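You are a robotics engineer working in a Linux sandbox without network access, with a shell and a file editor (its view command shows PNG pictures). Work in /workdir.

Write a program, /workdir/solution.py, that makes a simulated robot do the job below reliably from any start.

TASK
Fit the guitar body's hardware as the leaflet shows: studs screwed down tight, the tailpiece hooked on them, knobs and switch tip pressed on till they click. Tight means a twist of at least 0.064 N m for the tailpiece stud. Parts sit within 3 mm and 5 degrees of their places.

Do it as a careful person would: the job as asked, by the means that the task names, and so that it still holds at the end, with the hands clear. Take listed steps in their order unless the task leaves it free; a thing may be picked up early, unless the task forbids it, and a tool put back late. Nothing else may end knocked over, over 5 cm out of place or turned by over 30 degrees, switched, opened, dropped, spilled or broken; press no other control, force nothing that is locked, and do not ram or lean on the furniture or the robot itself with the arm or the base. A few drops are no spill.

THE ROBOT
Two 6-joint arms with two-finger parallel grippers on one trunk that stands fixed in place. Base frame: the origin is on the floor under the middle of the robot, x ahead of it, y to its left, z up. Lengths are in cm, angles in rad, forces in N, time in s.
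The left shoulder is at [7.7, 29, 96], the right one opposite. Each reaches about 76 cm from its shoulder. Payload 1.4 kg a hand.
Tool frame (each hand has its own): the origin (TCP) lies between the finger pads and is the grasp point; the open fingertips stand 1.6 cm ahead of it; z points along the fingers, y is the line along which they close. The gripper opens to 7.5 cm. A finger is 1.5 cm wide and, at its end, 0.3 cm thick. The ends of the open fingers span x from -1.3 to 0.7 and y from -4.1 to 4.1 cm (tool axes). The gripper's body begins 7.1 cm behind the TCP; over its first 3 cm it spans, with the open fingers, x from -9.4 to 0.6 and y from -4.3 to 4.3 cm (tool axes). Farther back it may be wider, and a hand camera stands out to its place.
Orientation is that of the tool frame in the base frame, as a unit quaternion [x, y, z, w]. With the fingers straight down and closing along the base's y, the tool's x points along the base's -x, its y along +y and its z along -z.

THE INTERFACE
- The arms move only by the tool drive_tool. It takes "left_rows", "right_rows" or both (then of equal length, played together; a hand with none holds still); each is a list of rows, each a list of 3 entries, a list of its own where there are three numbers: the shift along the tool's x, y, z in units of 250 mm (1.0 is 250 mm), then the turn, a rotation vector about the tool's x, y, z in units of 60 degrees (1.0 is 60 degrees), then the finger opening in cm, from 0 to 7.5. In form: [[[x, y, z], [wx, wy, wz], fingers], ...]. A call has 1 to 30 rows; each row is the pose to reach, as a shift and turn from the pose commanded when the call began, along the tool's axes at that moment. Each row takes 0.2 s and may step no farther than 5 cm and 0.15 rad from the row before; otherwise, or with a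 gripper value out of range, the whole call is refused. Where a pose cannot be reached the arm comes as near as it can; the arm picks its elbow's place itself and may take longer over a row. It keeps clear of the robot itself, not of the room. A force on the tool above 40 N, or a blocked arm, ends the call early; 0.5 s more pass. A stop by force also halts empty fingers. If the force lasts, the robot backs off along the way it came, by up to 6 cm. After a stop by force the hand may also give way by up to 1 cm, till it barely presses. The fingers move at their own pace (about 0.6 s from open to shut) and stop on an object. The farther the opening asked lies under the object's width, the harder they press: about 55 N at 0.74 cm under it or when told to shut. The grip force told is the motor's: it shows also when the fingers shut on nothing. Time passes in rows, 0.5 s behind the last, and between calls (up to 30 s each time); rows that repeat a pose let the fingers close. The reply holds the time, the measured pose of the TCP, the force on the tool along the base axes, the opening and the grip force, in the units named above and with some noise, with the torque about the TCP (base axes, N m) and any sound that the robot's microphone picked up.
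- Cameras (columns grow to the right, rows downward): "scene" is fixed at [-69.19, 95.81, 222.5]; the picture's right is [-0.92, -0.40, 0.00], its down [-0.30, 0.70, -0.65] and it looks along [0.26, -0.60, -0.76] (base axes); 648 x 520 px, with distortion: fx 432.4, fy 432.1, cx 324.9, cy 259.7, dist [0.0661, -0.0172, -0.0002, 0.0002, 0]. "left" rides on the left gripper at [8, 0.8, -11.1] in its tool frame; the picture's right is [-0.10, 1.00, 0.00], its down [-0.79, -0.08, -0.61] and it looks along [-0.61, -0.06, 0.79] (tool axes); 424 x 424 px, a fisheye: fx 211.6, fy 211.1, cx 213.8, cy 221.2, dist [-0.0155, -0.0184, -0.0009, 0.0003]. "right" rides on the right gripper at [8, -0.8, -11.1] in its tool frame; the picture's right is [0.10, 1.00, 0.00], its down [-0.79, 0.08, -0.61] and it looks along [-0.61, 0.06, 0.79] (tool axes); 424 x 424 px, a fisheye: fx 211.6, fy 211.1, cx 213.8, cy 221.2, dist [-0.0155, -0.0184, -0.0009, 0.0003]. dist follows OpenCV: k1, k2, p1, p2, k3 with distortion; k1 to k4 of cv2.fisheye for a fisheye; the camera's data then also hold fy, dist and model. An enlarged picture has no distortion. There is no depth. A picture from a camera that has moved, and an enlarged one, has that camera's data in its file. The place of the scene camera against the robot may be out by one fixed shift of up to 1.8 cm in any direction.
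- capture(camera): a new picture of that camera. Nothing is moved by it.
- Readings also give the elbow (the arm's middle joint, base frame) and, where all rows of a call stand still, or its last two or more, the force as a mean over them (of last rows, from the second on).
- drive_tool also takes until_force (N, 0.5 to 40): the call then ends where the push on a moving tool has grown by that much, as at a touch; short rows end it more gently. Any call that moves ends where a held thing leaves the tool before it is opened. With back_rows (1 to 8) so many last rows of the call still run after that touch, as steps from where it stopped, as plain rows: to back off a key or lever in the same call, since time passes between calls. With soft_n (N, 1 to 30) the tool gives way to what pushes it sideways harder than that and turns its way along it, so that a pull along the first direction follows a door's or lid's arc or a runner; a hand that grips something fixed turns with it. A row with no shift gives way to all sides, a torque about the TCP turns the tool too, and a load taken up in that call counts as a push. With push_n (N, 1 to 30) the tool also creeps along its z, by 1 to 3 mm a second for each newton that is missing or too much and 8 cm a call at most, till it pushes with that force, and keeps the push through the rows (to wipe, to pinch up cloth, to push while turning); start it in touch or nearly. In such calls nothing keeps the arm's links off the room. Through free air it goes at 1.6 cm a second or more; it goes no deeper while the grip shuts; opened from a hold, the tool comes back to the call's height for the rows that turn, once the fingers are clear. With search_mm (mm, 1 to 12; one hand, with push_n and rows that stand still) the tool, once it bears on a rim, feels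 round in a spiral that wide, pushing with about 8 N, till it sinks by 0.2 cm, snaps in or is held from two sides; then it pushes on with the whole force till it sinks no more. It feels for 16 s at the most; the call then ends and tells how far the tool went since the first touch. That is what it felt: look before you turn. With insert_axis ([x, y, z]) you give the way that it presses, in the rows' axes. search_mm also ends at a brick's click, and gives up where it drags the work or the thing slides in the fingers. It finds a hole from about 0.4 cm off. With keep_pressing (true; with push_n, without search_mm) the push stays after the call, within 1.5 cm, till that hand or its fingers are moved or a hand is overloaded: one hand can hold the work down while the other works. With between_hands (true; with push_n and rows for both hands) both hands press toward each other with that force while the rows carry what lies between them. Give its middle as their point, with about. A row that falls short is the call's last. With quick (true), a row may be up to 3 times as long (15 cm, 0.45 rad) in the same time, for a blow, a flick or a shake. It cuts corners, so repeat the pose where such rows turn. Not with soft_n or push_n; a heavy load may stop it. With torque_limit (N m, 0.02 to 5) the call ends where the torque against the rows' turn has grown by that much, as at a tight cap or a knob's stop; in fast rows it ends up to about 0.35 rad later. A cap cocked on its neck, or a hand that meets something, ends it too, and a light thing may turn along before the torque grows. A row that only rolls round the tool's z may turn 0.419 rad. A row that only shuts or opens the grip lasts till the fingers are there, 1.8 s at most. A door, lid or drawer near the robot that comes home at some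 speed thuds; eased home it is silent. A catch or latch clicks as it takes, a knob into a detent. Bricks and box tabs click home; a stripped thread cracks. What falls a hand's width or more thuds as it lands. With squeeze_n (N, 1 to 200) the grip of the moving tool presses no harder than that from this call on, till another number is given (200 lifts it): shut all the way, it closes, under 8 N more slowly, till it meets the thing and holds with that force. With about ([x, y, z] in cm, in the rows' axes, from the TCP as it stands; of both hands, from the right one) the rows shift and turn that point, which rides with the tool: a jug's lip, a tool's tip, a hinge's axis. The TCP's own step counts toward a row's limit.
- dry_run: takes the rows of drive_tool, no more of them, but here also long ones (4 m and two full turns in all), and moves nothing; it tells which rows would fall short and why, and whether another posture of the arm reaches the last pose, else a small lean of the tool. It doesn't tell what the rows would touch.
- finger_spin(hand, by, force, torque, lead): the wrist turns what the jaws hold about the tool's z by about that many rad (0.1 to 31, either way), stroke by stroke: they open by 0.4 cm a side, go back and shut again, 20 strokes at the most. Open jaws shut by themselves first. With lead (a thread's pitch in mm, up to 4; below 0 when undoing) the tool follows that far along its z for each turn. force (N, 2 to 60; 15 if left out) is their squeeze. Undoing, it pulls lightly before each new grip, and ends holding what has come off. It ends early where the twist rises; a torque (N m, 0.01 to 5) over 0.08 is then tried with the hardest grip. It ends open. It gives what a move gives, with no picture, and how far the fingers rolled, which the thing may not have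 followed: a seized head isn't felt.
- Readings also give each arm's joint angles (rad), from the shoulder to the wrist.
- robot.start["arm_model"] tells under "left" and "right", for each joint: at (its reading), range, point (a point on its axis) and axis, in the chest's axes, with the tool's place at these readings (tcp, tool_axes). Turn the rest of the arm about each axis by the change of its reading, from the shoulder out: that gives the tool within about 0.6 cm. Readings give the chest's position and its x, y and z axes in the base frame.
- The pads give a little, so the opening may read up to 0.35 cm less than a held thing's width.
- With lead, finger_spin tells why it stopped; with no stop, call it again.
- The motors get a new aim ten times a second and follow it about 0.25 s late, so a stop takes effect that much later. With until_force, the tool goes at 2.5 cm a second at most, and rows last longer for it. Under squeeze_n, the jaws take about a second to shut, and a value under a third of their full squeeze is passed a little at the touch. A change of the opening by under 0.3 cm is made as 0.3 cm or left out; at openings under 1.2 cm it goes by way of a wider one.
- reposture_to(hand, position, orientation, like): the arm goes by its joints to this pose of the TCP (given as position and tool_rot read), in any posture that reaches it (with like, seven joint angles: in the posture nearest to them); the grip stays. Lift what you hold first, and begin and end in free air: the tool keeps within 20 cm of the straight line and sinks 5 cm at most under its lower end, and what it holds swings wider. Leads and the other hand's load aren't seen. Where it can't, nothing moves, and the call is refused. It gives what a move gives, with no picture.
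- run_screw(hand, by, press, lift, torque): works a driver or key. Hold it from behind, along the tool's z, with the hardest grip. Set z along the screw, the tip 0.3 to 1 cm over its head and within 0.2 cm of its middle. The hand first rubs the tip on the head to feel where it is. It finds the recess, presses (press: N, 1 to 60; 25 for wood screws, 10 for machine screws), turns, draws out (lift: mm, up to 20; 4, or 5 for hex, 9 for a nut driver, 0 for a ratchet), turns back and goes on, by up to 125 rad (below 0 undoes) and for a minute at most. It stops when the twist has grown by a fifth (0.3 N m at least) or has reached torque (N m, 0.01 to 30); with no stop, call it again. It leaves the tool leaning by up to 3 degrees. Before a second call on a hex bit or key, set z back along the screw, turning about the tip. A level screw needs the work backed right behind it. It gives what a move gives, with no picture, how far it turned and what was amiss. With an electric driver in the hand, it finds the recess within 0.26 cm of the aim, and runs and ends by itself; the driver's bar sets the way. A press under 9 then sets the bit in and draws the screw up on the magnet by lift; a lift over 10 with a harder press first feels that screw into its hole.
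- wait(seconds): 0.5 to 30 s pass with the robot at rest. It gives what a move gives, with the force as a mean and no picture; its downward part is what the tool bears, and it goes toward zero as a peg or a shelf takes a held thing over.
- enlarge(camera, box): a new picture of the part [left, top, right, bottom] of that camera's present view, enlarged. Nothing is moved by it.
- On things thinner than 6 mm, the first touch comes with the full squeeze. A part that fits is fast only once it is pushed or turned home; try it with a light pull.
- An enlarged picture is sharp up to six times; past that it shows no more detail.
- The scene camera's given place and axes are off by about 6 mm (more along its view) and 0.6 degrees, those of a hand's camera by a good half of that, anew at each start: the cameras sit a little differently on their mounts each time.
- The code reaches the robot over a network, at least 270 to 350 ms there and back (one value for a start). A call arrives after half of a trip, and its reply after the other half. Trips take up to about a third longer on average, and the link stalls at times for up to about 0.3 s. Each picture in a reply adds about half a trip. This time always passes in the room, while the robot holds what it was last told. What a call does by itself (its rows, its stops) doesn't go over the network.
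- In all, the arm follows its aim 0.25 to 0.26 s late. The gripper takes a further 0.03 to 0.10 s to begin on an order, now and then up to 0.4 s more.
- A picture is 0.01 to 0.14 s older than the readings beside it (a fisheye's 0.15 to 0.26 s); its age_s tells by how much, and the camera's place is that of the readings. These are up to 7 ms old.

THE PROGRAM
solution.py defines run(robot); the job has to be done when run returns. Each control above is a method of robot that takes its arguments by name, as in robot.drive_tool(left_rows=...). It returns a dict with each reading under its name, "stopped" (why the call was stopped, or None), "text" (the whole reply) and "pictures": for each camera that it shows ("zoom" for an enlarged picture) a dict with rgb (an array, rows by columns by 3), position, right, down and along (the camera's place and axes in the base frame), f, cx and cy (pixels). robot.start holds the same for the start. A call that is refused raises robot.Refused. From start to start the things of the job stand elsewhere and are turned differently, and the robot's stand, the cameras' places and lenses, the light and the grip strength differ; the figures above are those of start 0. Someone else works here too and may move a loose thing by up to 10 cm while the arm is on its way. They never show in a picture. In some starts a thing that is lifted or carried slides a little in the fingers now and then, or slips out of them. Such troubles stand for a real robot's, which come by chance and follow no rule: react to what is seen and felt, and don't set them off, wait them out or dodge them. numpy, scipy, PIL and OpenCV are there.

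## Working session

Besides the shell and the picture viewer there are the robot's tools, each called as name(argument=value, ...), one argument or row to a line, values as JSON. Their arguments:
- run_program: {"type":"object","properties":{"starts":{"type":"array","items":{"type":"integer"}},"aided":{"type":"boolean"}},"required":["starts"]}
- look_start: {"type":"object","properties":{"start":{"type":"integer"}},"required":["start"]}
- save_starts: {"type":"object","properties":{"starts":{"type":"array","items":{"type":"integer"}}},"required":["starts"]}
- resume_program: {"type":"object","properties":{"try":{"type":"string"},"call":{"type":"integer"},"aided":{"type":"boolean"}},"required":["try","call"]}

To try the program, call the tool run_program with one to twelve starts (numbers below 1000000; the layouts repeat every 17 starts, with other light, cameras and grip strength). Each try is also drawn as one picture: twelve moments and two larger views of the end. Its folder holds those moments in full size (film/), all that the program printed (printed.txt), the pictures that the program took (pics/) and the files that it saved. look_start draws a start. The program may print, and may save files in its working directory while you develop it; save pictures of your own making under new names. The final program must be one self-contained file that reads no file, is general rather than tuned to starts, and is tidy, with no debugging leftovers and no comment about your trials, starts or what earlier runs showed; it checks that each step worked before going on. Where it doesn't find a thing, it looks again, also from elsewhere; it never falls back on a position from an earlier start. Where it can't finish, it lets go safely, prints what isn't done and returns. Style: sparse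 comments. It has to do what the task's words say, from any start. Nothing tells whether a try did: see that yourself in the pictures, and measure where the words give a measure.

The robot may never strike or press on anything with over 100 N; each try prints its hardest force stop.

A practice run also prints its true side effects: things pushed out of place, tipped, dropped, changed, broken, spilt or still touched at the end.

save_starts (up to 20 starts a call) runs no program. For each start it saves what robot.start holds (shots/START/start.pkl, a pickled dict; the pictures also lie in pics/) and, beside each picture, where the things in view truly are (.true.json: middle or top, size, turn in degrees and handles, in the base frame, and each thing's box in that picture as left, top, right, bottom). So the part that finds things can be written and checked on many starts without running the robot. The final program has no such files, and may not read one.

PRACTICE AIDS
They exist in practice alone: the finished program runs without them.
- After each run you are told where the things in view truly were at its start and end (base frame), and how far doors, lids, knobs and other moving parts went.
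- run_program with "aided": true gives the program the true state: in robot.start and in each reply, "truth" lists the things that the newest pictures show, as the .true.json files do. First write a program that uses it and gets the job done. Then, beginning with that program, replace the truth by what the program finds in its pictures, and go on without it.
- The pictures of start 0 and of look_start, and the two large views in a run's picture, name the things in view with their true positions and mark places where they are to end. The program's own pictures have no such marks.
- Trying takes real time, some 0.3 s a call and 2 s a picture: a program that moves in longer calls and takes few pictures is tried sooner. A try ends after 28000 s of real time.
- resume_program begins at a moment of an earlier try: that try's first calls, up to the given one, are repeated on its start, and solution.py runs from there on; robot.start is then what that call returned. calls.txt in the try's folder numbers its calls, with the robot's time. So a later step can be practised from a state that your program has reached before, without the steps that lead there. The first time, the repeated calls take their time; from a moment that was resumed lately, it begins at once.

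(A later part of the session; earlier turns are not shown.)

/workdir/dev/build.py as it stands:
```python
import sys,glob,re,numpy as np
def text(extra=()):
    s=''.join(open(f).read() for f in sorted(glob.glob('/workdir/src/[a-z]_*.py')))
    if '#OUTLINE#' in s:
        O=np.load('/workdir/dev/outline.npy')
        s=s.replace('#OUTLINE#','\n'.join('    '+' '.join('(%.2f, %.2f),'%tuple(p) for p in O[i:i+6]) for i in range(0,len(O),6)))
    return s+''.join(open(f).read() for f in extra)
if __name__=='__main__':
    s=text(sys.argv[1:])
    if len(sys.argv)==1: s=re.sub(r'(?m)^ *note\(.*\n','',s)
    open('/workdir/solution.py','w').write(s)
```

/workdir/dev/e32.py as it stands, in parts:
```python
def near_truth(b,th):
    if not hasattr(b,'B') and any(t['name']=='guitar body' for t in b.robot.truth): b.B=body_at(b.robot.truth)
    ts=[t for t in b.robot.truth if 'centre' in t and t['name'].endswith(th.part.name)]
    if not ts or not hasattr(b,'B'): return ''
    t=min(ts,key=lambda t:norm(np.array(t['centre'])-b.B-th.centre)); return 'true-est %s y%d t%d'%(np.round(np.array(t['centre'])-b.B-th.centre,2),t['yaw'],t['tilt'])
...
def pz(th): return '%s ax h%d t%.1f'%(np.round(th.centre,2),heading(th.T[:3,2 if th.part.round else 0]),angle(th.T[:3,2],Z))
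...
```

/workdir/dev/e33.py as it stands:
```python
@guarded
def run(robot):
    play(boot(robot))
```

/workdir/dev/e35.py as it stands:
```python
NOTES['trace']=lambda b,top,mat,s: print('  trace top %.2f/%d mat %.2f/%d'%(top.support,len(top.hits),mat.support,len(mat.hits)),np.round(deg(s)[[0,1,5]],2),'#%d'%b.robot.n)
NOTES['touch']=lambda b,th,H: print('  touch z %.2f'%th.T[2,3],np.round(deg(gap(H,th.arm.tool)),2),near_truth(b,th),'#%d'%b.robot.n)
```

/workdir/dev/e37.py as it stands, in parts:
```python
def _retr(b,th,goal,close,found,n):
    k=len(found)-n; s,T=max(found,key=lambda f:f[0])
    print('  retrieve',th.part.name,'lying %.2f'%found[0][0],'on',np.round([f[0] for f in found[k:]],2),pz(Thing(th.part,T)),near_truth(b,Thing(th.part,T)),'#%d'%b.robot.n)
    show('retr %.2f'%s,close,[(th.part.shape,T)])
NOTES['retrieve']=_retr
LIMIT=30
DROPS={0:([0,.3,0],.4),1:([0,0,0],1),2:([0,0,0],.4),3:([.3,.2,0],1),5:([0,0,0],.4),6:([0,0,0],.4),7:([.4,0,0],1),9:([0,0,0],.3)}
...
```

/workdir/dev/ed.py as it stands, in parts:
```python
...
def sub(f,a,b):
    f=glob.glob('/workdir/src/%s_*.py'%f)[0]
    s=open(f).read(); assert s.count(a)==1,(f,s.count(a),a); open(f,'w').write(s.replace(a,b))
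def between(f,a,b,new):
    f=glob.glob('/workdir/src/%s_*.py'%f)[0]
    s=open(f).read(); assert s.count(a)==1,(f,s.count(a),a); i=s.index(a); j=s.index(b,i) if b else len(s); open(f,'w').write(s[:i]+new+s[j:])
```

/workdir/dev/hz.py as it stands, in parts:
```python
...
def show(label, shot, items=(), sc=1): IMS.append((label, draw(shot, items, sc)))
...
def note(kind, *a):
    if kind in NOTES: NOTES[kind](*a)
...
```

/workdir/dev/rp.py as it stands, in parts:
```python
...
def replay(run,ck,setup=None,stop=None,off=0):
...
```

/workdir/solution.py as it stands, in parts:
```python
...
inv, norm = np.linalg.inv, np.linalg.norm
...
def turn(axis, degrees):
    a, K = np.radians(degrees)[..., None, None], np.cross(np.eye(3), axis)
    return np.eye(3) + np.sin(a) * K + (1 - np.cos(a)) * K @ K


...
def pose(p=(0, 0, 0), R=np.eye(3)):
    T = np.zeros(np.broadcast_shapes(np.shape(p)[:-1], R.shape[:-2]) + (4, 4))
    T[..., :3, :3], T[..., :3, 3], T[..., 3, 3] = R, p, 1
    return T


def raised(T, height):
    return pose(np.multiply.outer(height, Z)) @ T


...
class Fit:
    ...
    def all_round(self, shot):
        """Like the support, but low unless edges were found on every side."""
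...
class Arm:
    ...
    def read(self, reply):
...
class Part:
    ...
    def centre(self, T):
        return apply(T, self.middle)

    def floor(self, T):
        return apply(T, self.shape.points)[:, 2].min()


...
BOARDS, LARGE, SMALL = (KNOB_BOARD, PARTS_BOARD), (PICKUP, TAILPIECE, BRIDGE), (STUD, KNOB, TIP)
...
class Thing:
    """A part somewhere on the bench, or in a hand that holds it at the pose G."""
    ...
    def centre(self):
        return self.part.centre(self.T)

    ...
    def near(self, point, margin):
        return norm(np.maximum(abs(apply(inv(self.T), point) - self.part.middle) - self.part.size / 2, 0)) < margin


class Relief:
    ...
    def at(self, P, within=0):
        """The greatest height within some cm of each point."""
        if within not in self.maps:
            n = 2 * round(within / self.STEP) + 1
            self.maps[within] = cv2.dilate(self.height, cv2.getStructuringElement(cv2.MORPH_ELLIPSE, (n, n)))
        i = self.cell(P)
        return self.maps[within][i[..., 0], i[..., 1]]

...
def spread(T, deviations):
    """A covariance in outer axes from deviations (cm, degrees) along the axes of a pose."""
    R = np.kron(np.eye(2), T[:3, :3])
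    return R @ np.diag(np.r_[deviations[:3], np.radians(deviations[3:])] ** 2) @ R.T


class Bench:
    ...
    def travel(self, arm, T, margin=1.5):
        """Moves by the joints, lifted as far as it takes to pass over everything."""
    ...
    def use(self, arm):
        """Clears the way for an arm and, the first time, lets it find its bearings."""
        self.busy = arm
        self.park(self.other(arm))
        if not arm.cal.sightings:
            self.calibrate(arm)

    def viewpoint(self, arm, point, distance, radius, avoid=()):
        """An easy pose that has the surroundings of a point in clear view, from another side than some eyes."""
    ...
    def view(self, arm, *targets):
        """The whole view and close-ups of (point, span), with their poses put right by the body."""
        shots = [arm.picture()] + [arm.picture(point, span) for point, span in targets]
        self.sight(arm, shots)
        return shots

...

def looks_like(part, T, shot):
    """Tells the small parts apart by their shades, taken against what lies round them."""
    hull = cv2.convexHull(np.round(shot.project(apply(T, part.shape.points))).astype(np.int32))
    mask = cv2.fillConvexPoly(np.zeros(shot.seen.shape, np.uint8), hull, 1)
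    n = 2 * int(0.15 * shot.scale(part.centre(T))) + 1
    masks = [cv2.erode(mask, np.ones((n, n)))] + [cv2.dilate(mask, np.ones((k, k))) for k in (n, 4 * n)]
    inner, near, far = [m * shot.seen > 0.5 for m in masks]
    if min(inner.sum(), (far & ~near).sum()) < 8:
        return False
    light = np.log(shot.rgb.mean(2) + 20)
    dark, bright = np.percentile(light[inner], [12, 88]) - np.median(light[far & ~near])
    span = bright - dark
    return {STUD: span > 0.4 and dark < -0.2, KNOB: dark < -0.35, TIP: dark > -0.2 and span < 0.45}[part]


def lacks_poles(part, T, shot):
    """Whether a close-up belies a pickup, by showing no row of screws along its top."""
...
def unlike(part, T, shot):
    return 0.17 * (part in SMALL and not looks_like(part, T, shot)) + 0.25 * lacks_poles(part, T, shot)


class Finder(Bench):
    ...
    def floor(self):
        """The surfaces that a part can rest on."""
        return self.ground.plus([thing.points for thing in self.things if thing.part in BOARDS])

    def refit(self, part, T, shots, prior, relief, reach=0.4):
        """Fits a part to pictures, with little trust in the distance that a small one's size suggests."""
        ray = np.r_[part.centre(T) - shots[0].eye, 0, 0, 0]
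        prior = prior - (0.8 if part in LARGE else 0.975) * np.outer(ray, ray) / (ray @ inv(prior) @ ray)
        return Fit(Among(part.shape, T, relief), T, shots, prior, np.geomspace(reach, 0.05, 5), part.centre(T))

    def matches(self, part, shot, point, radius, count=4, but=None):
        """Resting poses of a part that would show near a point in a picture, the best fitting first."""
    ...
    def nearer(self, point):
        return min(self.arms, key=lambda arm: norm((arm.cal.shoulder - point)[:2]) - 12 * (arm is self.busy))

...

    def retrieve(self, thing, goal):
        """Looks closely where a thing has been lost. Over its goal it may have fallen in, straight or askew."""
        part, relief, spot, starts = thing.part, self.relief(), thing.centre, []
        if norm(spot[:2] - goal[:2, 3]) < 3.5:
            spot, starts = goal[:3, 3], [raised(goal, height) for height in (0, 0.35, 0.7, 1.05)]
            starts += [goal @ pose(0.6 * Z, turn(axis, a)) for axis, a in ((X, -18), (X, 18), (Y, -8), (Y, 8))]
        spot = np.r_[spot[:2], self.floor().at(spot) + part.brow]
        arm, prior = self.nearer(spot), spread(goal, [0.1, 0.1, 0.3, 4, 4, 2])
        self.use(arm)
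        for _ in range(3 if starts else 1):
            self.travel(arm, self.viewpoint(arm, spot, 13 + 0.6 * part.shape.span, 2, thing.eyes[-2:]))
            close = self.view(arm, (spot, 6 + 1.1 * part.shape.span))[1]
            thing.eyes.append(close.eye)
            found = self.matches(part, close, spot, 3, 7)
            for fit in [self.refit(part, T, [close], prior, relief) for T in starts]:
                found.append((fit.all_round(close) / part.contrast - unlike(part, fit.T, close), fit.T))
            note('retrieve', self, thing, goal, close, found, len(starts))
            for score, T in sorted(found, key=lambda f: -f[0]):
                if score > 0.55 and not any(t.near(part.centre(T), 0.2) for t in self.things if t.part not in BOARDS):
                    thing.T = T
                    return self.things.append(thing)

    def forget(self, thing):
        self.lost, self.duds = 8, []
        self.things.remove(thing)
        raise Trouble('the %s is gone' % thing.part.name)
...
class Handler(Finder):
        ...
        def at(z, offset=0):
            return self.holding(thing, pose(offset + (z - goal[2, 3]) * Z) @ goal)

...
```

```bash
cd /workdir; grep -n "retrieve\|DROP\|EMPTY\|FALSE\|== seat\|Trying\|HOPE\|locate\|inspect\|pick " runs/077_start16/log.txt | cut -c1-210; ls runs/077_start16
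```

```text
37:== seat 0 pickup real 214
38:EMPTY look 0
39:  retrieve pickup lying 0.00 on [ 0.59  0.56  0.23 -0.03 -0.05 -0.08  0.06  0.24] [-0.03 -9.17 -0.75] ax h0 t6.8 true-est [  8.83 -18.68  -2.55] y-83 t0 #110
40:FALSE POSITIVE
41:  locate pickup 0.76 [  8.82 -27.77  -3.38] ax h6 t1.2 true-est [-0.02 -0.08  0.08] y-83 t0 #113
42:  pick r 0.1 y6 t-3 r0 o5.4 s
48:DROP 0 pickup
50:Trying again: the pickup is gone
51:  retrieve pickup lying 0.42 on [ 0.51  0.58  0.57  0.56 -0.02  0.71  0.57  0.53] [ 0.03 -9.49  0.7 ] ax h-1 t16.3 true-est [-0.03  0.14 -0.2 ] y-90 t22 #146
52:  inspect 0.46 [ 0.01 -0.19  0.52 -8.72 -0.98  0.23] true-est [ 0.01 -0.11  0.08] y-90 t22 #149 t278
53:  inspect 0.35 [ 0.08 -0.36  0.83 -3.19 -1.01 -0.24] true-est [-0.06  0.17 -0.24] y-90 t22 #152 t284
54:  locate pickup 0.69 [-0.01 -9.31  0.43] ax h0 t21.8 true-est [ 0.01 -0.04  0.07] y-90 t22 #155
55:  pick r 3.2 y0 t-8 r0 o6.5 s
62:  locate pickup 0.75 [ 7.16 -6.81  1.12] ax h101 t0.7 true-est [-0.06 -0.04  0.08] y12 t0 #180
63:  pick r 0.3 y101 t-15 r0 o5.3 s
76:  inspect 0.89 [-0.    0.01  0.09 -0.05 -0.14  0.07] true-est [ 0.   -0.04 -0.1 ] y-90 t0 #228 t413
78:== seat 1 pickup real 412
80:  locate pickup 0.77 [ 11.22 -36.42  -3.34] ax h128 t0.7 true-est [-0.12 -0.03  0.04] y39 t0 #233
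81:  pick r 1.6 y-51 t-9 r0 o5.3 s
87:DROP 1 pickup
89:Trying again: the pickup is gone
90:  retrieve pickup lying 0.02 on [ 0.34  0.33  0.32  0.33 -0.01  0.2   0.31  0.29] [-0.05 -0.4  -0.03] ax h0 t0.9 true-est [ 0.05 -0.05 -0.07] y89 t0 #263
91:  retrieve pickup lying 0.37 on [ 0.82  0.81  0.79 -0.05  0.34  0.54  0.73  0.78] [ 0.02 -0.37 -0.13] ax h0 t0.7 true-est [-0.02 -0.08  0.03] y89 t0 #266
92:  inspect 0.84 [-0.03 -0.01  0.06  0.06 -0.29 -0.68] true-est [ 0.04 -0.04 -0.08] y89 t0 #269 t493
94:== seat 2 stud real 486
95:EMPTY look 2
96:  retrieve stud lying 0.00 on [0.33 0.25 0.2  0.12 0.17 0.09 0.17 0.17] [4.09 8.83 0.19] ax h45 t7.3 true-est [-22.59   6.62  -3.99] y176 t90 #274
97:  retrieve stud lying 0.00 on [0.19 0.17 0.12 0.09 0.09 0.08 0.18 0.1 ] [4.13 8.83 0.22] ax h178 t3.9 true-est [ 2.47 28.62 -4.02] y38 t90 #278
98:  retrieve stud lying 0.00 on [ 0.15  0.09  0.09  0.08 -0.11  0.15  0.09  0.1 ] [4.12 8.84 0.22] ax h-99 t7.3 true-est [-22.62   6.61  -4.02] y176 t90 #281
99:  locate stud 0.66 [-18.44  15.48  -3.78] ax h-3 t90.9 true-est [-0.06 -0.03 -0.02] y176 t90 #284
100:  pick l 10.6 y-93 t-39 r-8 o3.1 
106:  locate stud 0.70 [-7.22  6.97  0.64] ax h81 t90.2 true-est [ 0.12 -0.12  0.06] y-10 t90 #311
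107:  pick l 1.5 y-98 t-51 r0 o3.1 s
112:DROP 2 stud
114:Trying again: the stud is gone
115:  retrieve stud lying 0.39 on [0.51 0.44 0.69 0.7  0.11 0.18 0.2  0.62] [4.12 8.8  1.01] ax h159 t1.2 true-est [-0.02 -0.05 -0.11] y89 t0 #339
116:  inspect 0.79 [ 0.01 -0.    0.76 -0.11 -0.2  -0.  ] true-est [-0.02 -0.08 -0.05] y89 t0 #342 t641
117:  inspect 0.80 [-0.    0.01  0.76 -0.21  0.03 -0.  ] true-est [-0.01 -0.09 -0.05] y89 t0 #346 t648
120:0/0.01   inspect 0.69 [ 0.01  0.01  0.05 -0.55 -0.05  0.01] true-est [-0.02 -0.09 -0.04] y89 t0 #401 t796
122:== seat 3 stud real 765
124:  locate stud 0.81 [ 6.6  37.67 -3.74] ax h-142 t90.0 true-est [ 0.   -0.22 -0.06] y38 t90 #408
125:  pick l 4.6 y37 t-45 r0 o3.1 s
131:DROP 3 stud
133:Trying again: the stud is gone
134:  retrieve stud lying 0.14 on [0.3  0.55 0.59 0.61 0.07 0.19 0.59 0.57] [-4.11  8.78  1.02] ax h127 t0.9 true-est [ 0.01 -0.03 -0.12] y102 t0 #437
135:  inspect 0.80 [ 0.01  0.    0.76  0.05 -0.29  0.  ] true-est [ 0.01 -0.08 -0.05] y102 t0 #440 t867
136:  inspect 0.80 [-0.01 -0.01  0.81 -0.07 -0.07  0.02] true-est [ 0.02 -0.07 -0.1 ] y102 t0 #444 t875
138:0/-0.06   inspect 0.73 [ 0.03 -0.    0.05 -0.54 -0.25  0.  ] true-est [-0.02 -0.09 -0.04] y102 t0 #502 t1031
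140:== seat 4 tailpiece real 974
142:  locate tailpiece 0.61 [ 6.26 24.98 -1.4 ] ax h1 t3.8 true-est [ 0.04 -0.03  0.  ] y-89 t0 #508
143:  pick l 0.5 y1 t-14 r0 o3.5 s
156:  inspect 0.61 [-0.    0.07 -0.06  1.24 -0.86  0.28] true-est [ 0.01 -0.12 -0.06] y-90 t0 #556 t1116
158:== seat 5 bridge real 1045
159:EMPTY look 5
160:  retrieve bridge lying 0.00 on [0.19 0.2  0.17 0.17 0.13 0.12 0.19 0.19] [-0.11  4.24  1.39] ax h0 t10.6 true-est [ 6.21 26.11 -2.89] y-89 t0 #559
161:  retrieve bridge lying 0.00 on [0.14 0.12 0.11 0.11 0.11 0.11 0.12 0.11] [-0.05  4.15  1.07] ax h0 t4.4 true-est [ 6.15 26.2  -2.57] y-89 t0 #562
162:  retrieve bridge lying 0.32 on [0.12 0.13 0.09 0.1  0.11 0.12 0.1  0.11] [0.15 1.43 0.58] ax h0 t1.4 true-est [ 5.95 28.92 -2.08] y-89 t0 #565
164:  locate bridge 0.80 [ 6.13 30.39 -1.54] ax h1 t2.4 true-est [-0.03 -0.04  0.04] y-89 t0 #570
165:  pick l 0.4 y1 t-6 r0 o3.2 s
170:DROP 5 bridge
172:Trying again: the bridge is gone
173:  retrieve bridge lying 0.59 on [0.81 0.73 0.71 0.3  0.56 0.27 0.71 0.71] [0.01 4.22 1.22] ax h0 t2.0 true-est [-0.01 -0.07  0.08] y-90 t0 #598
174:  inspect 0.74 [ 0.04 -0.01  0.03 -1.03 -0.46  0.43] true-est [-0.03 -0.06 -0.01] y-90 t0 #601 t1196
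176:== seat 6 knob real 1106
177:EMPTY look 6
178:  retrieve knob lying 0.00 on [0.06 0.06 0.06 0.06 0.06 0.06 0.06 0.07] [-8.93  2.13  1.75] ax h2 t13.3 true-est [  0.93 -28.88  -4.75] y-41 t34 #604
179:  retrieve knob lying 0.00 on [-0.11 -0.11 -0.11 -0.11 -0.11 -0.1  -0.1  -0.12] [0.   0.   0.79] ax h0 t0.0 true-est [ -8.   -26.75  -3.79] y-41 t34 #607
180:  retrieve knob lying 0.00 on [-0.11 -0.12 -0.12 -0.12 -0.12 -0.11 -0.11 -0.12] [0.   0.   0.79] ax h0 t0.0 true-est [ -8.   -26.75  -3.79] y-41 t34 #610
181:  locate knob 0.68 [ -8.07 -26.72  -3.04] ax h61 t33.7 true-est [ 0.07 -0.03  0.04] y-41 t34 #614
182:  pick r 2.0 y61 t17 r0 o4.3 s
187:DROP 6 knob
189:Trying again: the knob is gone
190:  retrieve knob lying 0.37 on [0.42 0.46 0.31 0.24 0.3  0.3  0.28 0.39] [-9.31  2.25  1.27] ax h-35 t4.8 true-est [ 0.11 -0.1  -0.07] y-55 t0 #644
191:  retrieve knob lying 0.00 on [0.53 0.36 0.32 0.34 0.33 0.2  0.37 0.44] [-9.25  2.25  1.19] ax h-98 t0.4 true-est [ 0.05 -0.1   0.01] y-55 t0 #647
192:  retrieve knob lying 0.00 on [0.57 0.56 0.34 0.33 0.33 0.22 0.48 0.37] [-9.23  2.23  1.19] ax h-44 t0.1 true-est [ 0.03 -0.08  0.01] y-55 t0 #650
193:  inspect 0.73 [ 0.    0.06  0.16  0.21 -0.02 -0.01] true-est [ 0.03 -0.11 -0.06] y-55 t0 #653 t1300
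194:  inspect 0.65 [ 0.01 -0.02  0.15 -0.5   0.07 -0.03] true-est [ 0.02 -0.04 -0.05] y-55 t0 #657 t1307
200:  inspect 0.66 [ 0.   -0.01  0.05  0.06  0.18 -0.  ] true-est [ 0.03 -0.05 -0.05] y-55 t0 #670 t1328
202:== seat 7 knob real 1241
204:  locate knob 0.71 [ 19.54 -26.78  -3.6 ] ax h-157 t0.2 true-est [-0.14 -0.07  0.  ] y-48 t0 #675
205:  pick r 0.8 y29 t-24 r0 o4.3 s
210:DROP 7 knob
212:Trying again: the knob is gone
213:  retrieve knob lying 0.00 on [0.07 0.07 0.07 0.07 0.1  0.06 0.07 0.07] [-11.35   7.67   1.57] ax h92 t24.7 true-est [ 4.75  0.58 -0.77] y-151 t180 #709
214:  retrieve knob lying 0.00 on [-0.12 -0.12 -0.1  -0.1  -0.12 -0.11 -0.11 -0.12] [0.   0.   0.79] ax h0 t0.0 true-est [-9.2   2.15  0.31] y-55 t0 #712
215:  retrieve knob lying 0.00 on [-0.11 -0.11 -0.11 -0.11 -0.11 -0.12 -0.1  -0.12] [0.   0.   0.79] ax h0 t0.0 true-est [-9.2   2.15  0.31] y-55 t0 #715
216:  locate knob 0.03 [22.27 33.9  -3.18] ax h174 t93.8 true-est [-28.87 -25.65   3.98] y-151 t180 #718
218:  locate knob 0.04 [22.21 34.44 -3.19] ax h-66 t95.0 true-est [-28.81 -26.19   3.99] y-151 t180 #722
219:Trying again: the knob is gone
228:  locate knob 0.76 [-6.62  8.34  0.79] ax h-149 t179.6 true-est [ 0.02 -0.09  0.01] y-151 t180 #778
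229:  pick l 7.7 y50 t-51 r0 o4.3 s
235:  locate knob 0.63 [-3.2  13.95  1.2 ] ax h-139 t91.5 true-est [ 0.  -0.1  0. ] y129 t90 #801
236:  pick l 2.4 y40 t-50 r0 o4.3 s
254:  inspect 0.90 [-0.01  0.03 -0.02  0.01 -0.04  0.  ] true-est [ 0.05 -0.1   0.02] y83 t0 #851 t1661
256:== seat 8 knob real 1560
268:  locate knob 0.70 [  1.51 -38.24  -3.6 ] ax h55 t0.1 true-est [-0.11 -0.01 -0.  ] y59 t0 #934
269:  pick r 0.6 y44 t-21 r0 o4.3 s
284:  inspect 0.67 [ 0.01  0.01  0.07  0.26 -0.01  0.  ] true-est [ 0.01 -0.08 -0.07] y77 t0 #983 t1911
286:== seat 9 switch tip real 1836
287:EMPTY look 9
288:  retrieve switch tip lying 0.15 on [ 0.11  0.16  0.18  0.   -0.08  0.09  0.04  0.13] [ -9.06 -12.67   2.09] ax h77 t3.3 true-est [ 12.36 -13.28  -6.09] y102 t85 #986
289:  retrieve switch tip lying 0.23 on [-0.04  0.09  0.07  0.06 -0.06  0.06 -0.08  0.08] [-11.07 -13.08   0.44] ax h99 t84.2 true-est [ 14.37 -12.87  -4.44] y102 t85 #989
290:  retrieve switch tip lying 0.05 on [-0.04  0.09  0.08  0.07 -0.06 -0.07 -0.07 -0.06] [ -9.06 -12.49   2.05] ax h11 t2.9  #992
292:  locate switch tip 0.64 [  3.33 -25.94  -3.96] ax h13 t81.6 true-est [-0.03 -0.01 -0.04] y102 t85 #997
293:  pick r 6.8 y13 t-44 r0 o2.7 s
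300:  locate switch tip 0.89 [ 0.53 13.59  0.44] ax h76 t84.8 true-est [ 0.07 -0.14 -0.04] y165 t85 #1026
301:  pick l 2.8 y-103 t-39 r0 o2.7 s
307:  locate switch tip 0.93 [-0.15 13.94  0.89] ax h73 t0.1 true-est [ 0.05 -0.09  0.01] y-25 t0 #1053
308:  pick l 0.0 y-113 t-3 r0 o2.7 s
313:DROP 9 switch tip
315:Trying again: the switch tip is gone
316:  retrieve switch tip lying 0.25 on [ 0.18  0.2   0.18  0.25  0.18 -0.08  0.25  0.28] [ -9.14 -12.36   1.88] ax h-1 t17.0 true-est [-0.26  0.31  0.42] y137 t50 #1084
317:  retrieve switch tip lying 0.00 on [ 0.03 -0.01  0.17  0.21  0.21  0.17  0.16  0.01] [ -9.05 -12.48   2.94] ax h19 t1.0 true-est [-0.35  0.43 -0.64] y137 t50 #1088
318:  retrieve switch tip lying 0.24 on [ 0.06 -0.06 -0.07 -0.07 -0.07 -0.08  0.18 -0.07] [ -9.57 -12.78   0.89] ax h127 t0.8 true-est [0.17 0.73 1.41] y137 t50 #1091
321:  locate switch tip 0.19 [-7.91 31.05 -2.11] ax h142 t0.1 true-est [ -1.49 -43.1    4.41] y137 t50 #1156
322:  locate switch tip 0.18 [-8.14 30.26 -2.01] ax h65 t0.1  #1159
323:Trying again: the switch tip is gone
324:HOPELESS too many troubles
calls.txt
d0.ck
d1.ck
d2.ck
d3.ck
d5.ck
d6.ck
d7.ck
d9.ck
film
film.png
log.pkl
log.txt
pics
printed.txt
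s0.ck
s1.ck
s2.ck
s3.ck
s4.ck
s5.ck
s6.ck
s7.ck
s8.ck
s9.ck
show0.png
show1.png
show2.png
show3.png
show4.png
show5.png
show6.png
solution.py
views.pkl
```

```bash
cd /workdir; sed -n 196,202p runs/077_start16/log.txt | cut -c1-200; sed -n 210,270p runs/077_start16/log.txt | cut -c1-200;  sed -n 308,330p runs/077_start16/log.txt | cut -c1-200; cat dev/rp.py; ls runs/077_start16/pics | grep -c png; ls runs/077_start16/pics | grep png | sort -n | tail -1
```

```text
   press 13 [ 0.07 -0.16 -0.16] [-1.  1. 12.] 
   press 19 [ 0.03 -0.18 -0.23] [-3. -0. 16.] 
   #666 heard: snap
   press 25 [ 0.02 -0.2  -0.4 ] [-2. -0. 21.] snap
  inspect 0.66 [ 0.   -0.01  0.05  0.06  0.18 -0.  ] true-est [ 0.03 -0.05 -0.05] y-55 t0 #670 t1328
checkpoint s7 call 670 t 1328.2
== seat 7 knob real 1241
DROP 7 knob
checkpoint d7 call 698 t 1379.9
Trying again: the knob is gone
  retrieve knob lying 0.00 on [0.07 0.07 0.07 0.07 0.1  0.06 0.07 0.07] [-11.35   7.67   1.57] ax h92 t24.7 true-est [ 4.75  0.58 -0.77] y-151 t180 #709
  retrieve knob lying 0.00 on [-0.12 -0.12 -0.1  -0.1  -0.12 -0.11 -0.11 -0.12] [0.   0.   0.79] ax h0 t0.0 true-est [-9.2   2.15  0.31] y-55 t0 #712
  retrieve knob lying 0.00 on [-0.11 -0.11 -0.11 -0.11 -0.11 -0.12 -0.1  -0.12] [0.   0.   0.79] ax h0 t0.0 true-est [-9.2   2.15  0.31] y-55 t0 #715
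  locate knob 0.03 [22.27 33.9  -3.18] ax h174 t93.8 true-est [-28.87 -25.65   3.98] y-151 t180 #718
      sight l 0.00 n=0 [0. 0. 0. 0. 0. 0.]
  locate knob 0.04 [22.21 34.44 -3.19] ax h-66 t95.0 true-est [-28.81 -26.19   3.99] y-151 t180 #722
Trying again: the knob is gone
  lead switch tip 0.31 [24.8 29.8 -3.9]
  lead stud 0.41 [23.8 33.2 -3.8]
  lead switch tip 0.30 [ 8.5 24.4 -2.3]
  lead switch tip 0.35 [ 8.3 31.6 -2.3]
  lead stud 0.39 [ 4.2 19.1  0.6]
  lead switch tip 0.34 [ 9.9 22.  -3.9]
  lead stud 0.39 [-2.7  4.   0.6]
  lead knob 0.56 [-6.6  8.4  0.8]
  locate knob 0.76 [-6.62  8.34  0.79] ax h-149 t179.6 true-est [ 0.02 -0.09  0.01] y-151 t180 #778
  pick l 7.7 y50 t-51 r0 o4.3 s
  hover 0.60 shown 1.00 [-0.04 -0.08  0.06 -0.08 -0.02 -0.04]
  down [ 0.04 -0.04  0.01 -0.11  0.11  0.19]
  regard 0.45 w2.39 [-0.03  0.06  0.09 -0.4   3.39  0.57] true-est [ 0.02 -0.11 -0.01] y-151 t180 #789
  regard 0.45 w2.39 [ 0.01  0.01  0.02 -0.07  0.59  0.08] true-est [ 0.11 -0.14 -0.1 ] y147 t96 #792
  lay [-3.51 13.91  1.3 ] ax h-139 t92.0 y40 t32 r0
  locate knob 0.63 [-3.2  13.95  1.2 ] ax h-139 t91.5 true-est [ 0.  -0.1  0. ] y129 t90 #801
  pick l 2.4 y40 t-50 r0 o4.3 s
  hover 0.69 shown 1.00 [ 0.05  0.05  0.   -1.06  1.24 -0.28]
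  down [ 0.05 -0.01 -0.   -0.17 -0.02 -0.08]
  regard 0.58 w2.32 [-0.07 -0.01 -0.01 -0.07 -0.79 -0.06] true-est [-0.1  -0.23 -0.01] y148 t93 #812
  regard 0.71 w2.32 [ 0.01 -0.   -0.   -0.08 -0.08 -0.07] true-est [ 0.07 -0.08  0.15] y84 t3 #815
  regard 0.72 w2.32 [ 0.    0.   -0.   -0.03 -0.02 -0.03] true-est [ 0.11 -0.02  0.14] y84 t3 #821
   feed 1.33 [ 0.01 -0.02  0.63 -0.11  0.12  0.  ] z 1.26 [0. 1. 1.] #829
   feed 1.10 [-0.02 -0.03  0.52 -0.28 -0.14 -0.  ] z 1.15 [-2. -0.  2.] #832
   feed 0.86 [-0.02 -0.04  0.19 -0.2   0.17 -0.  ] z 0.82 [0. 0. 1.] #835
   feed 0.63 [-0.01 -0.04  0.08 -0.19  0.24  0.  ] z 0.71 [1. 0. 1.] #837
   feed -3.00 [ 0.    0.   -0.18  0.47 -0.32  0.  ] z 0.45 [ 1. -0. -2.] #839
  regard 0.72 w2.32 [-0.   -0.   -0.01  0.07 -0.14  0.06] true-est [ 0.08 -0.04  0.09] y84 t4 #841
   press 7 [-0.03  0.13 -0.23] [-3. -2. 11.] 
   press 13 [-0.01  0.17 -0.31] [-4. -1. 18.] 
   press 19 [-0.05  0.23 -0.36] [-2. -2. 24.] 
   press 25 [-0.09  0.2  -0.46] [-3. -3. 28.] 
   #846 heard: snap
   press 31 [-0.18  0.29 -0.81] [-2. -1. 32.] snap
  inspect 0.90 [-0.01  0.03 -0.02  0.01 -0.04  0.  ] true-est [ 0.05 -0.1   0.02] y83 t0 #851 t1661
checkpoint s8 call 851 t 1661.9
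== seat 8 knob real 1560
  trace top 0.65/562 mat 0.96/43 [-0.03 -0.01 -0.1 ] #853
  lead stud 0.30 [-11.7   1.6  -3.8]
  lead switch tip 0.33 [13.3 23.1 -4. ]
  lead switch tip 0.33 [-12.5  20.7  -3.9]
  lead stud 0.68 [-13.2  32.8  -3.8]
  lead switch tip 0.31 [25.4 31.1 -4. ]
  lead switch tip 0.36 [24.5 34.1 -3.9]
  lead switch tip 0.36 [25.2 31.2 -3.9]
      sight l 0.47 n=182 [-0.02 -0.06  0.   -0.32 -0.23 -0.01]
  lead switch tip 0.35 [12.4 33.8 -4. ]
  lead knob 0.69 [  1.5 -38.4  -3.6]
  locate knob 0.70 [  1.51 -38.24  -3.6 ] ax h55 t0.1 true-est [-0.11 -0.01 -0.  ] y59 t0 #934
  pick r 0.6 y44 t-21 r0 o4.3 s
  hover 0.72 shown 1.00 [ 0.07  0.02  0.04 -0.13 -0.52  0.02]
  pick l 0.0 y-113 t-3 r0 o2.7 s
  hover 0.88 shown 1.00 [ 0.01 -0.    0.01 -0.15  0.03  0.  ]
  down [-0.04  0.05 -0.02 -0.23  0.07 -0.08]
  regard 0.68 w0.85 [-0.04  0.   -0.02  0.13 -0.   -0.01] true-est [ 0.02 -0.14  0.  ] y-25 t0 #1064
  regard 0.62 w0.85 [ 0.   -0.   -0.    0.02  0.03 -0.  ] true-est [ 0.05 -0.01 -0.04] y133 t0 #1068
DROP 9 switch tip
checkpoint d9 call 1073 t 2097.6
Trying again: the switch tip is gone
  retrieve switch tip lying 0.25 on [ 0.18  0.2   0.18  0.25  0.18 -0.08  0.25  0.28] [ -9.14 -12.36   1.88] ax h-1 t17.0 true-est [-0.26  0.31  0.42] y137 t50 #1084
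  retrieve switch tip lying 0.00 on [ 0.03 -0.01  0.17  0.21  0.21  0.17  0.16  0.01] [ -9.05 -12.48   2.94] ax h19 t1.0 true-est [-0.35  0.43 -0.64] y137 t50 #1088
  retrieve switch tip lying 0.24 on [ 0.06 -0.06 -0.07 -0.07 -0.07 -0.08  0.18 -0.07] [ -9.57 -12.78   0.89] ax h127 t0.8 true-est [0.17 0.73 1.41] y137 t50 #1091
  lead stud 0.63 [22.9  1.2 -3.8]
  lead switch tip 0.51 [-7.3 30.5 -2. ]
  locate switch tip 0.19 [-7.91 31.05 -2.11] ax h142 t0.1 true-est [ -1.49 -43.1    4.41] y137 t50 #1156
  locate switch tip 0.18 [-8.14 30.26 -2.01] ax h65 t0.1  #1159
Trying again: the switch tip is gone
HOPELESS too many troubles
undone ['switch tip'] real 2196
# replay a run offline from a checkpoint: replay(run, ck, notes)
import sys,glob,os,numpy as np
def replay(run,ck,setup=None,stop=None,off=0):
    d=sorted(glob.glob('/workdir/runs/%s*'%run))[0]; G={'__name__':'sol'}
    exec(compile(open(d+'/solution.py').read(),'sol','exec'),G)
    st,L=G['load'](d+'/log.pkl')
    class End(BaseException): pass
    class R:
        start=st; n=0
        class Refused(Exception): pass
        def __getattr__(s,name):
            def call(**kw):
                if s.n>=len(L) or (stop and s.n+off>=stop): raise End
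                n,k,r=L[s.n]; s.n+=1; assert n==name,(s.n,n,name); return r
            return call
    r=R(); G['checkpoint']=lambda *a:None
    if ck is None: b=G['boot'](r); k=0
    else: b=G['restore'](r,os.path.basename(d)+'/s%d'%ck); r.n=b.robot.n-off; k=ck
    if setup: setup(G,b)
    try: G['play'](b,k)
    except End: pass
    return G,b
483
1228_zoom.png
```

View /workdir/runs/077_start16/show6.png

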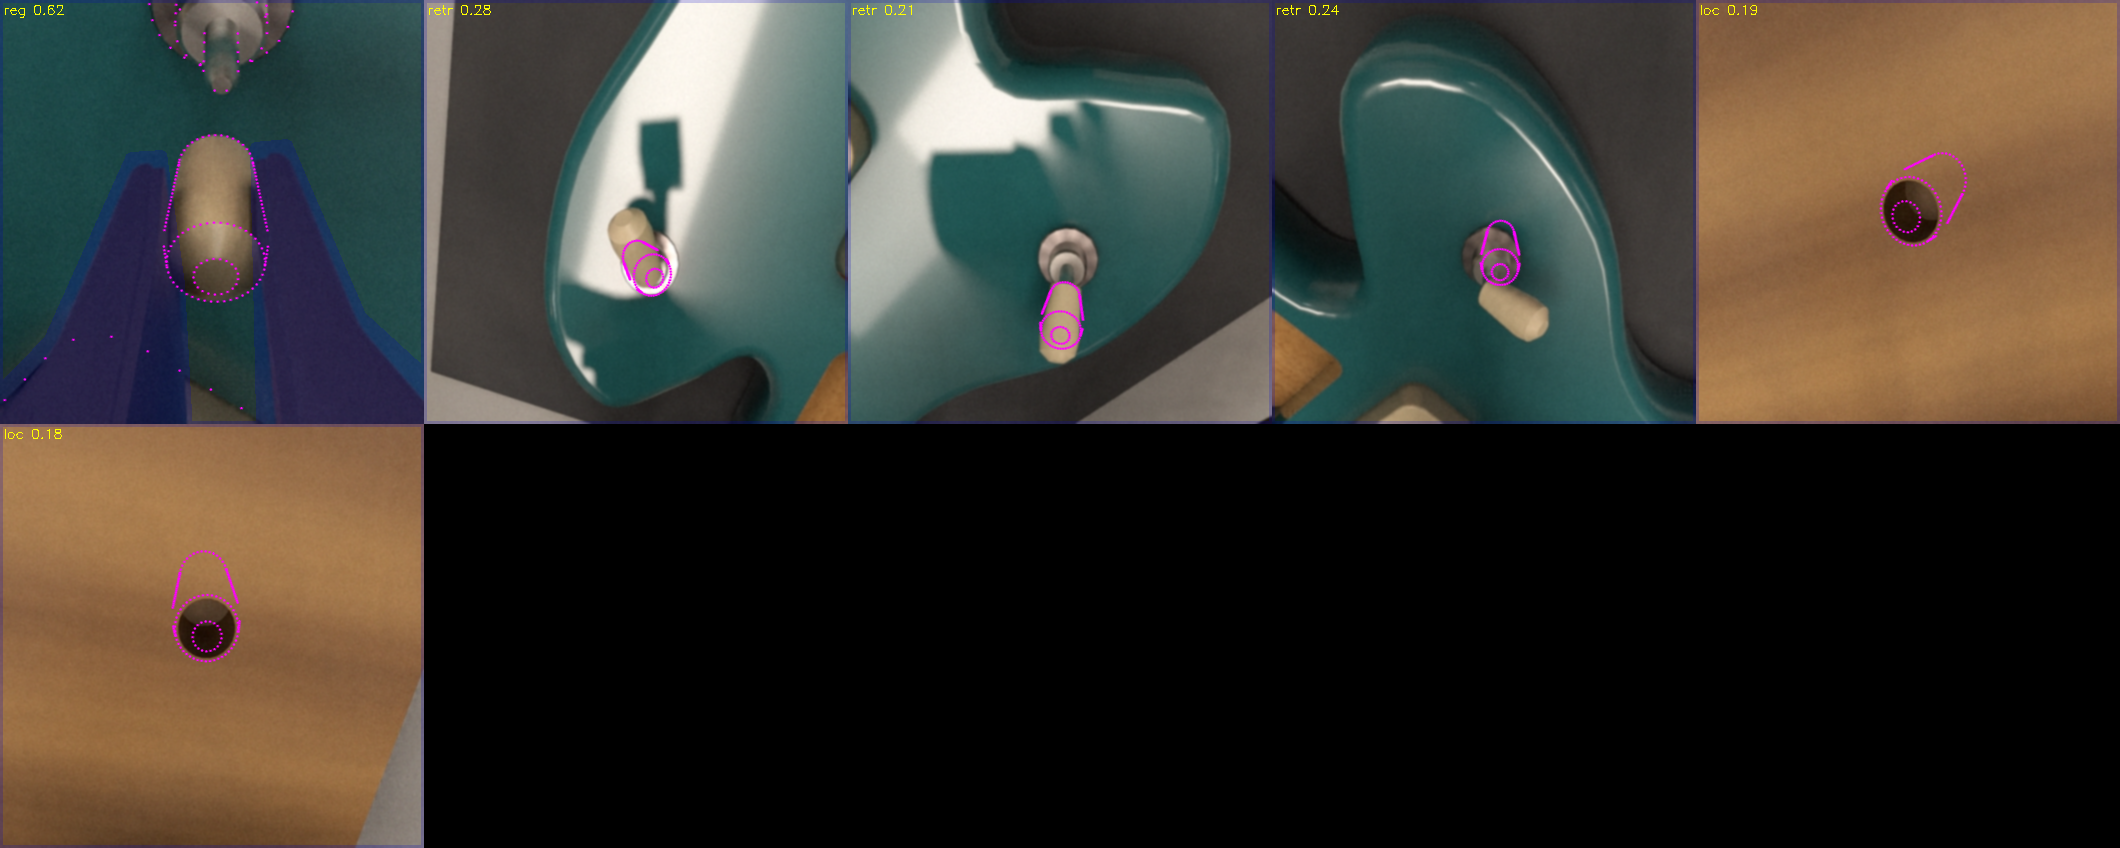

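```bash
cd /workdir/dev; grep -n "^def turn" -A12 ../solution.py; cat > /tmp/e.py <<'E'
from ed import *
between('k',"    def retrieve(self, thing, goal):","    def forget(self, thing):",'''    def retrieve(self, thing, goal):
        """Looks closely where a thing has been lost. Over its goal it may have fallen onto its fitting."""
        part, relief, spot, starts = thing.part, self.relief(), thing.centre, []
        if norm(spot[:2] - goal[:2, 3]) < 3.5:
            spot, starts = goal[:3, 3], perches(part, goal)
        spot = np.r_[spot[:2], self.floor().at(spot) + part.brow]
        arm, prior = self.nearer(spot), spread(goal, [0.1, 0.1, 0.3, 5, 5, 2 + 3 * part.round])
        self.use(arm)
        for _ in range(3 if starts else 1):
            self.travel(arm, self.viewpoint(arm, spot, 13 + 0.6 * part.shape.span, 2, thing.eyes[-2:]))
            close = self.view(arm, (spot, 6 + 1.1 * part.shape.span))[1]
            thing.eyes.append(close.eye)
            found = self.matches(part, close, spot, 3, 7)
            for fit in [self.refit(part, T, [close], prior, relief) for T in starts]:
                if fit.T[2, 3] > goal[2, 3] - 0.2 and not lacks_poles(part, fit.T, close):
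                    found.append((fit.all_round(close) / part.contrast + 0.08 - unlike(part, fit.T, close), fit.T))
            note('retrieve', self, thing, goal, close, found, len(starts))
            for score, T in sorted(found, key=lambda f: -f[0]):
                if score > 0.55 and not any(t.near(part.centre(T), 0.2) for t in self.things if t.part not in BOARDS):
                    thing.T = T
                    return self.things.append(thing)

''')
sub('k',"""def looks_like(part, T, shot):
""",'''def perches(part, goal):
    """Poses in which a part may stay when it falls onto its fitting, straight or askew."""
    if part.round:
        askew = [pose(Z, turn(Z, yaw) @ turn(Y, tilt)) for yaw in range(0, 360, 30) for tilt in (25, 50)]
    else:
        askew = [pose(0.6 * Z, turn(axis, tilt)) for axis, tilt in ((X, -18), (X, 18), (Y, -8), (Y, 8))]
    return [raised(goal, height) for height in (0, 0.35, 0.7, 1.05)] + [goal @ T for T in askew]


def looks_like(part, T, shot):
''')
E
PYTHONPATH=$PYTHONPATH:. python3 /tmp/e.py
python3 - <<'E'
s=open('e37.py').read()
a=s.index('def _retr'); b=s.index("NOTES['retrieve']")
s=s[:a]+'''def _retr(b,th,goal,close,found,n):
    f=sorted(found,key=lambda f:-f[0]); s,T=f[0]
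    print('  retrieve',th.part.name,np.round([x[0] for x in f[:4]],2),pz(Thing(th.part,T)),near_truth(b,Thing(th.part,T)),'#%d'%b.robot.n)
    show('retr %.2f'%s,close,[(th.part.shape,T)])
    if getattr(b,'force',None): found[:]=[(0,T)]*0+([] if b.robot.n not in b.force else found)
'''+s[b:]
open('e37.py','w').write(s)
E
cd ..; python3 dev/build.py dev/hz.py dev/e32.py dev/e35.py dev/e37.py dev/e33.py; cp solution.py /tmp/dev_new.py; cd dev
cat > /tmp/r.py <<'E'
import sys,rp,builtins,traceback
src=open('rp.py').read().replace("open(d+'/solution.py')","open('/tmp/dev_new.py')")
exec(src)
k,stop=int(sys.argv[1]),int(sys.argv[2])
def setup(G,b): b.force={110,146,266,339,437,598,650}
try: replay('077_start16',k,setup,stop)
except AssertionError as e: print('diverged',e)
E
for a in "0 112" "1 268" "2 341" "3 439" "5 600" "6 652" "7 717" "9 1093"; do (PYTHONPATH=$PYTHONPATH:. python3 /tmp/r.py $a 2>&1 | grep "retrieve\|EMPTY\|DROP\|FALSE\|diverged\|Error" > "/tmp/o_${a% *}.txt") & done; wait; cat /tmp/o_?.txt | cut -c1-170
```

```text
34:def turn(axis, degrees):
35-    a, K = np.radians(degrees)[..., None, None], np.cross(np.eye(3), axis)
36-    return np.eye(3) + np.sin(a) * K + (1 - np.cos(a)) * K @ K
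37-
38-
39-def log(R):
40-    return Rotation.from_matrix(R).as_rotvec()
41-
42-
43-def unit(v):
44-    v = np.asarray(v, float)
45-    return v / np.maximum(norm(v, axis=-1, keepdims=True), 1e-12)
46-
EMPTY look 0
  retrieve pickup [0] [0.   0.   1.12] ax h0 t0.0 true-est [  8.8  -27.85  -4.42] y-83 t0 #110
diverged (112, 'capture', 'drive_tool')
DROP 1 pickup
  retrieve pickup [0.02] [-0.21 -0.52  1.11] ax h1 t1.0 true-est [ 0.21  0.07 -1.21] y89 t0 #263
  retrieve pickup [0.91 0.89 0.87 0.86] [ 0.02 -0.37 -0.13] ax h0 t0.7 true-est [-0.02 -0.08  0.03] y89 t0 #266
EMPTY look 2
  retrieve stud [0.65 0.35 0.33 0.27] [4.12 8.85 0.14] ax h42 t9.2 true-est [-22.62   6.6   -3.94] y176 t90 #274
  retrieve stud [0.28 0.25 0.23 0.21] [4.13 8.83 0.21] ax h-179 t4.0 true-est [ 2.47 28.62 -4.01] y38 t90 #278
  retrieve stud [0.24 0.24 0.23 0.22] [4.12 8.83 0.21] ax h-100 t8.0 true-est [-22.62   6.62  -4.01] y176 t90 #281
DROP 2 stud
  retrieve stud [0.77 0.77 0.64 0.59] [4.11 8.79 1.04] ax h167 t1.3 true-est [-0.01 -0.04 -0.14] y89 t0 #339
DROP 3 stud
  retrieve stud [0.67 0.67 0.6  0.36] [-4.11  8.77  1.04] ax h133 t0.8 true-est [ 0.01 -0.02 -0.14] y102 t0 #437
EMPTY look 5
  retrieve bridge [0.27 0.27 0.26 0.25] [-0.11  4.24  1.39] ax h0 t10.9 true-est [ 6.21 26.11 -2.89] y-89 t0 #559
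  retrieve bridge [0.2  0.2  0.19 0.19] [-0.16  4.18  1.62] ax h0 t6.1 true-est [ 6.26 26.17 -3.12] y-89 t0 #562
  retrieve bridge [0.32 0.21 0.21 0.21] [0.15 1.43 0.58] ax h0 t1.4 true-est [ 5.95 28.92 -2.08] y-89 t0 #565
DROP 5 bridge
  retrieve bridge [0.89 0.81 0.8  0.79] [0.   4.22 1.23] ax h0 t1.9 true-est [-0.   -0.07  0.07] y-90 t0 #598
EMPTY look 6
  retrieve knob [0.18 0.18 0.16 0.16] [-9.46  1.53  1.71] ax h-84 t51.5 true-est [  1.46 -28.28  -4.71] y-41 t34 #604
  retrieve knob [ 0.   -0.01 -0.01 -0.01] [0.   0.   0.79] ax h0 t0.0 true-est [ -8.   -26.75  -3.79] y-41 t34 #607
  retrieve knob [ 0.   -0.02 -0.03 -0.03] [0.   0.   0.79] ax h0 t0.0 true-est [ -8.   -26.75  -3.79] y-41 t34 #610
DROP 6 knob
  retrieve knob [0.55 0.5  0.49 0.37] [-9.25  2.22  1.42] ax h158 t1.5 true-est [ 0.05 -0.07 -0.22] y-55 t0 #644
  retrieve knob [0.62 0.49 0.46 0.46] [-9.24  2.23  1.22] ax h-103 t0.6 true-est [ 0.04 -0.08 -0.02] y-55 t0 #647
  retrieve knob [0.66 0.65 0.46 0.45] [-9.27  2.19  1.3 ] ax h-68 t0.2 true-est [ 0.07 -0.04 -0.1 ] y-55 t0 #650
DROP 7 knob
  retrieve knob [0.19 0.19 0.18 0.17] [-11.82   7.7    1.82] ax h148 t47.6 true-est [ 5.22  0.55 -1.02] y-151 t180 #709
  retrieve knob [ 0.04  0.    0.   -0.01] [-11.87   7.09   2.39] ax h-155 t54.9 true-est [ 5.27  1.16 -1.59] y-151 t180 #712
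  retrieve knob [ 0.   -0.01 -0.01 -0.02] [0.   0.   0.79] ax h0 t0.0 true-est [-9.2   2.15  0.31] y-55 t0 #715
EMPTY look 9
  retrieve switch tip [0.32 0.27 0.25 0.24] [ -9.2  -12.82   2.67] ax h-115 t24.5 true-est [ 12.5  -13.13  -6.67] y102 t85 #986
  retrieve switch tip [0.23 0.23 0.21 0.21] [-11.07 -13.08   0.44] ax h99 t84.2 true-est [ 14.37 -12.87  -4.44] y102 t85 #989
  retrieve switch tip [0.26 0.24 0.22 0.22] [ -8.6  -12.37   2.26] ax h35 t24.5  #992
DROP 9 switch tip
  retrieve switch tip [0.64 0.54 0.43 0.36] [ -9.45 -12.     2.32] ax h129 t49.4 true-est [ 0.05 -0.05 -0.02] y137 t50 #1084
  retrieve switch tip [0.69 0.66 0.66 0.66] [ -9.44 -12.06   2.37] ax h130 t54.5 true-est [ 0.04  0.01 -0.07] y137 t50 #1088
  retrieve switch tip [0.87 0.43 0.33 0.32] [ -9.57 -12.15   2.58] ax h131 t48.6 true-est [ 0.17  0.1  -0.28] y137 t50 #1091
```

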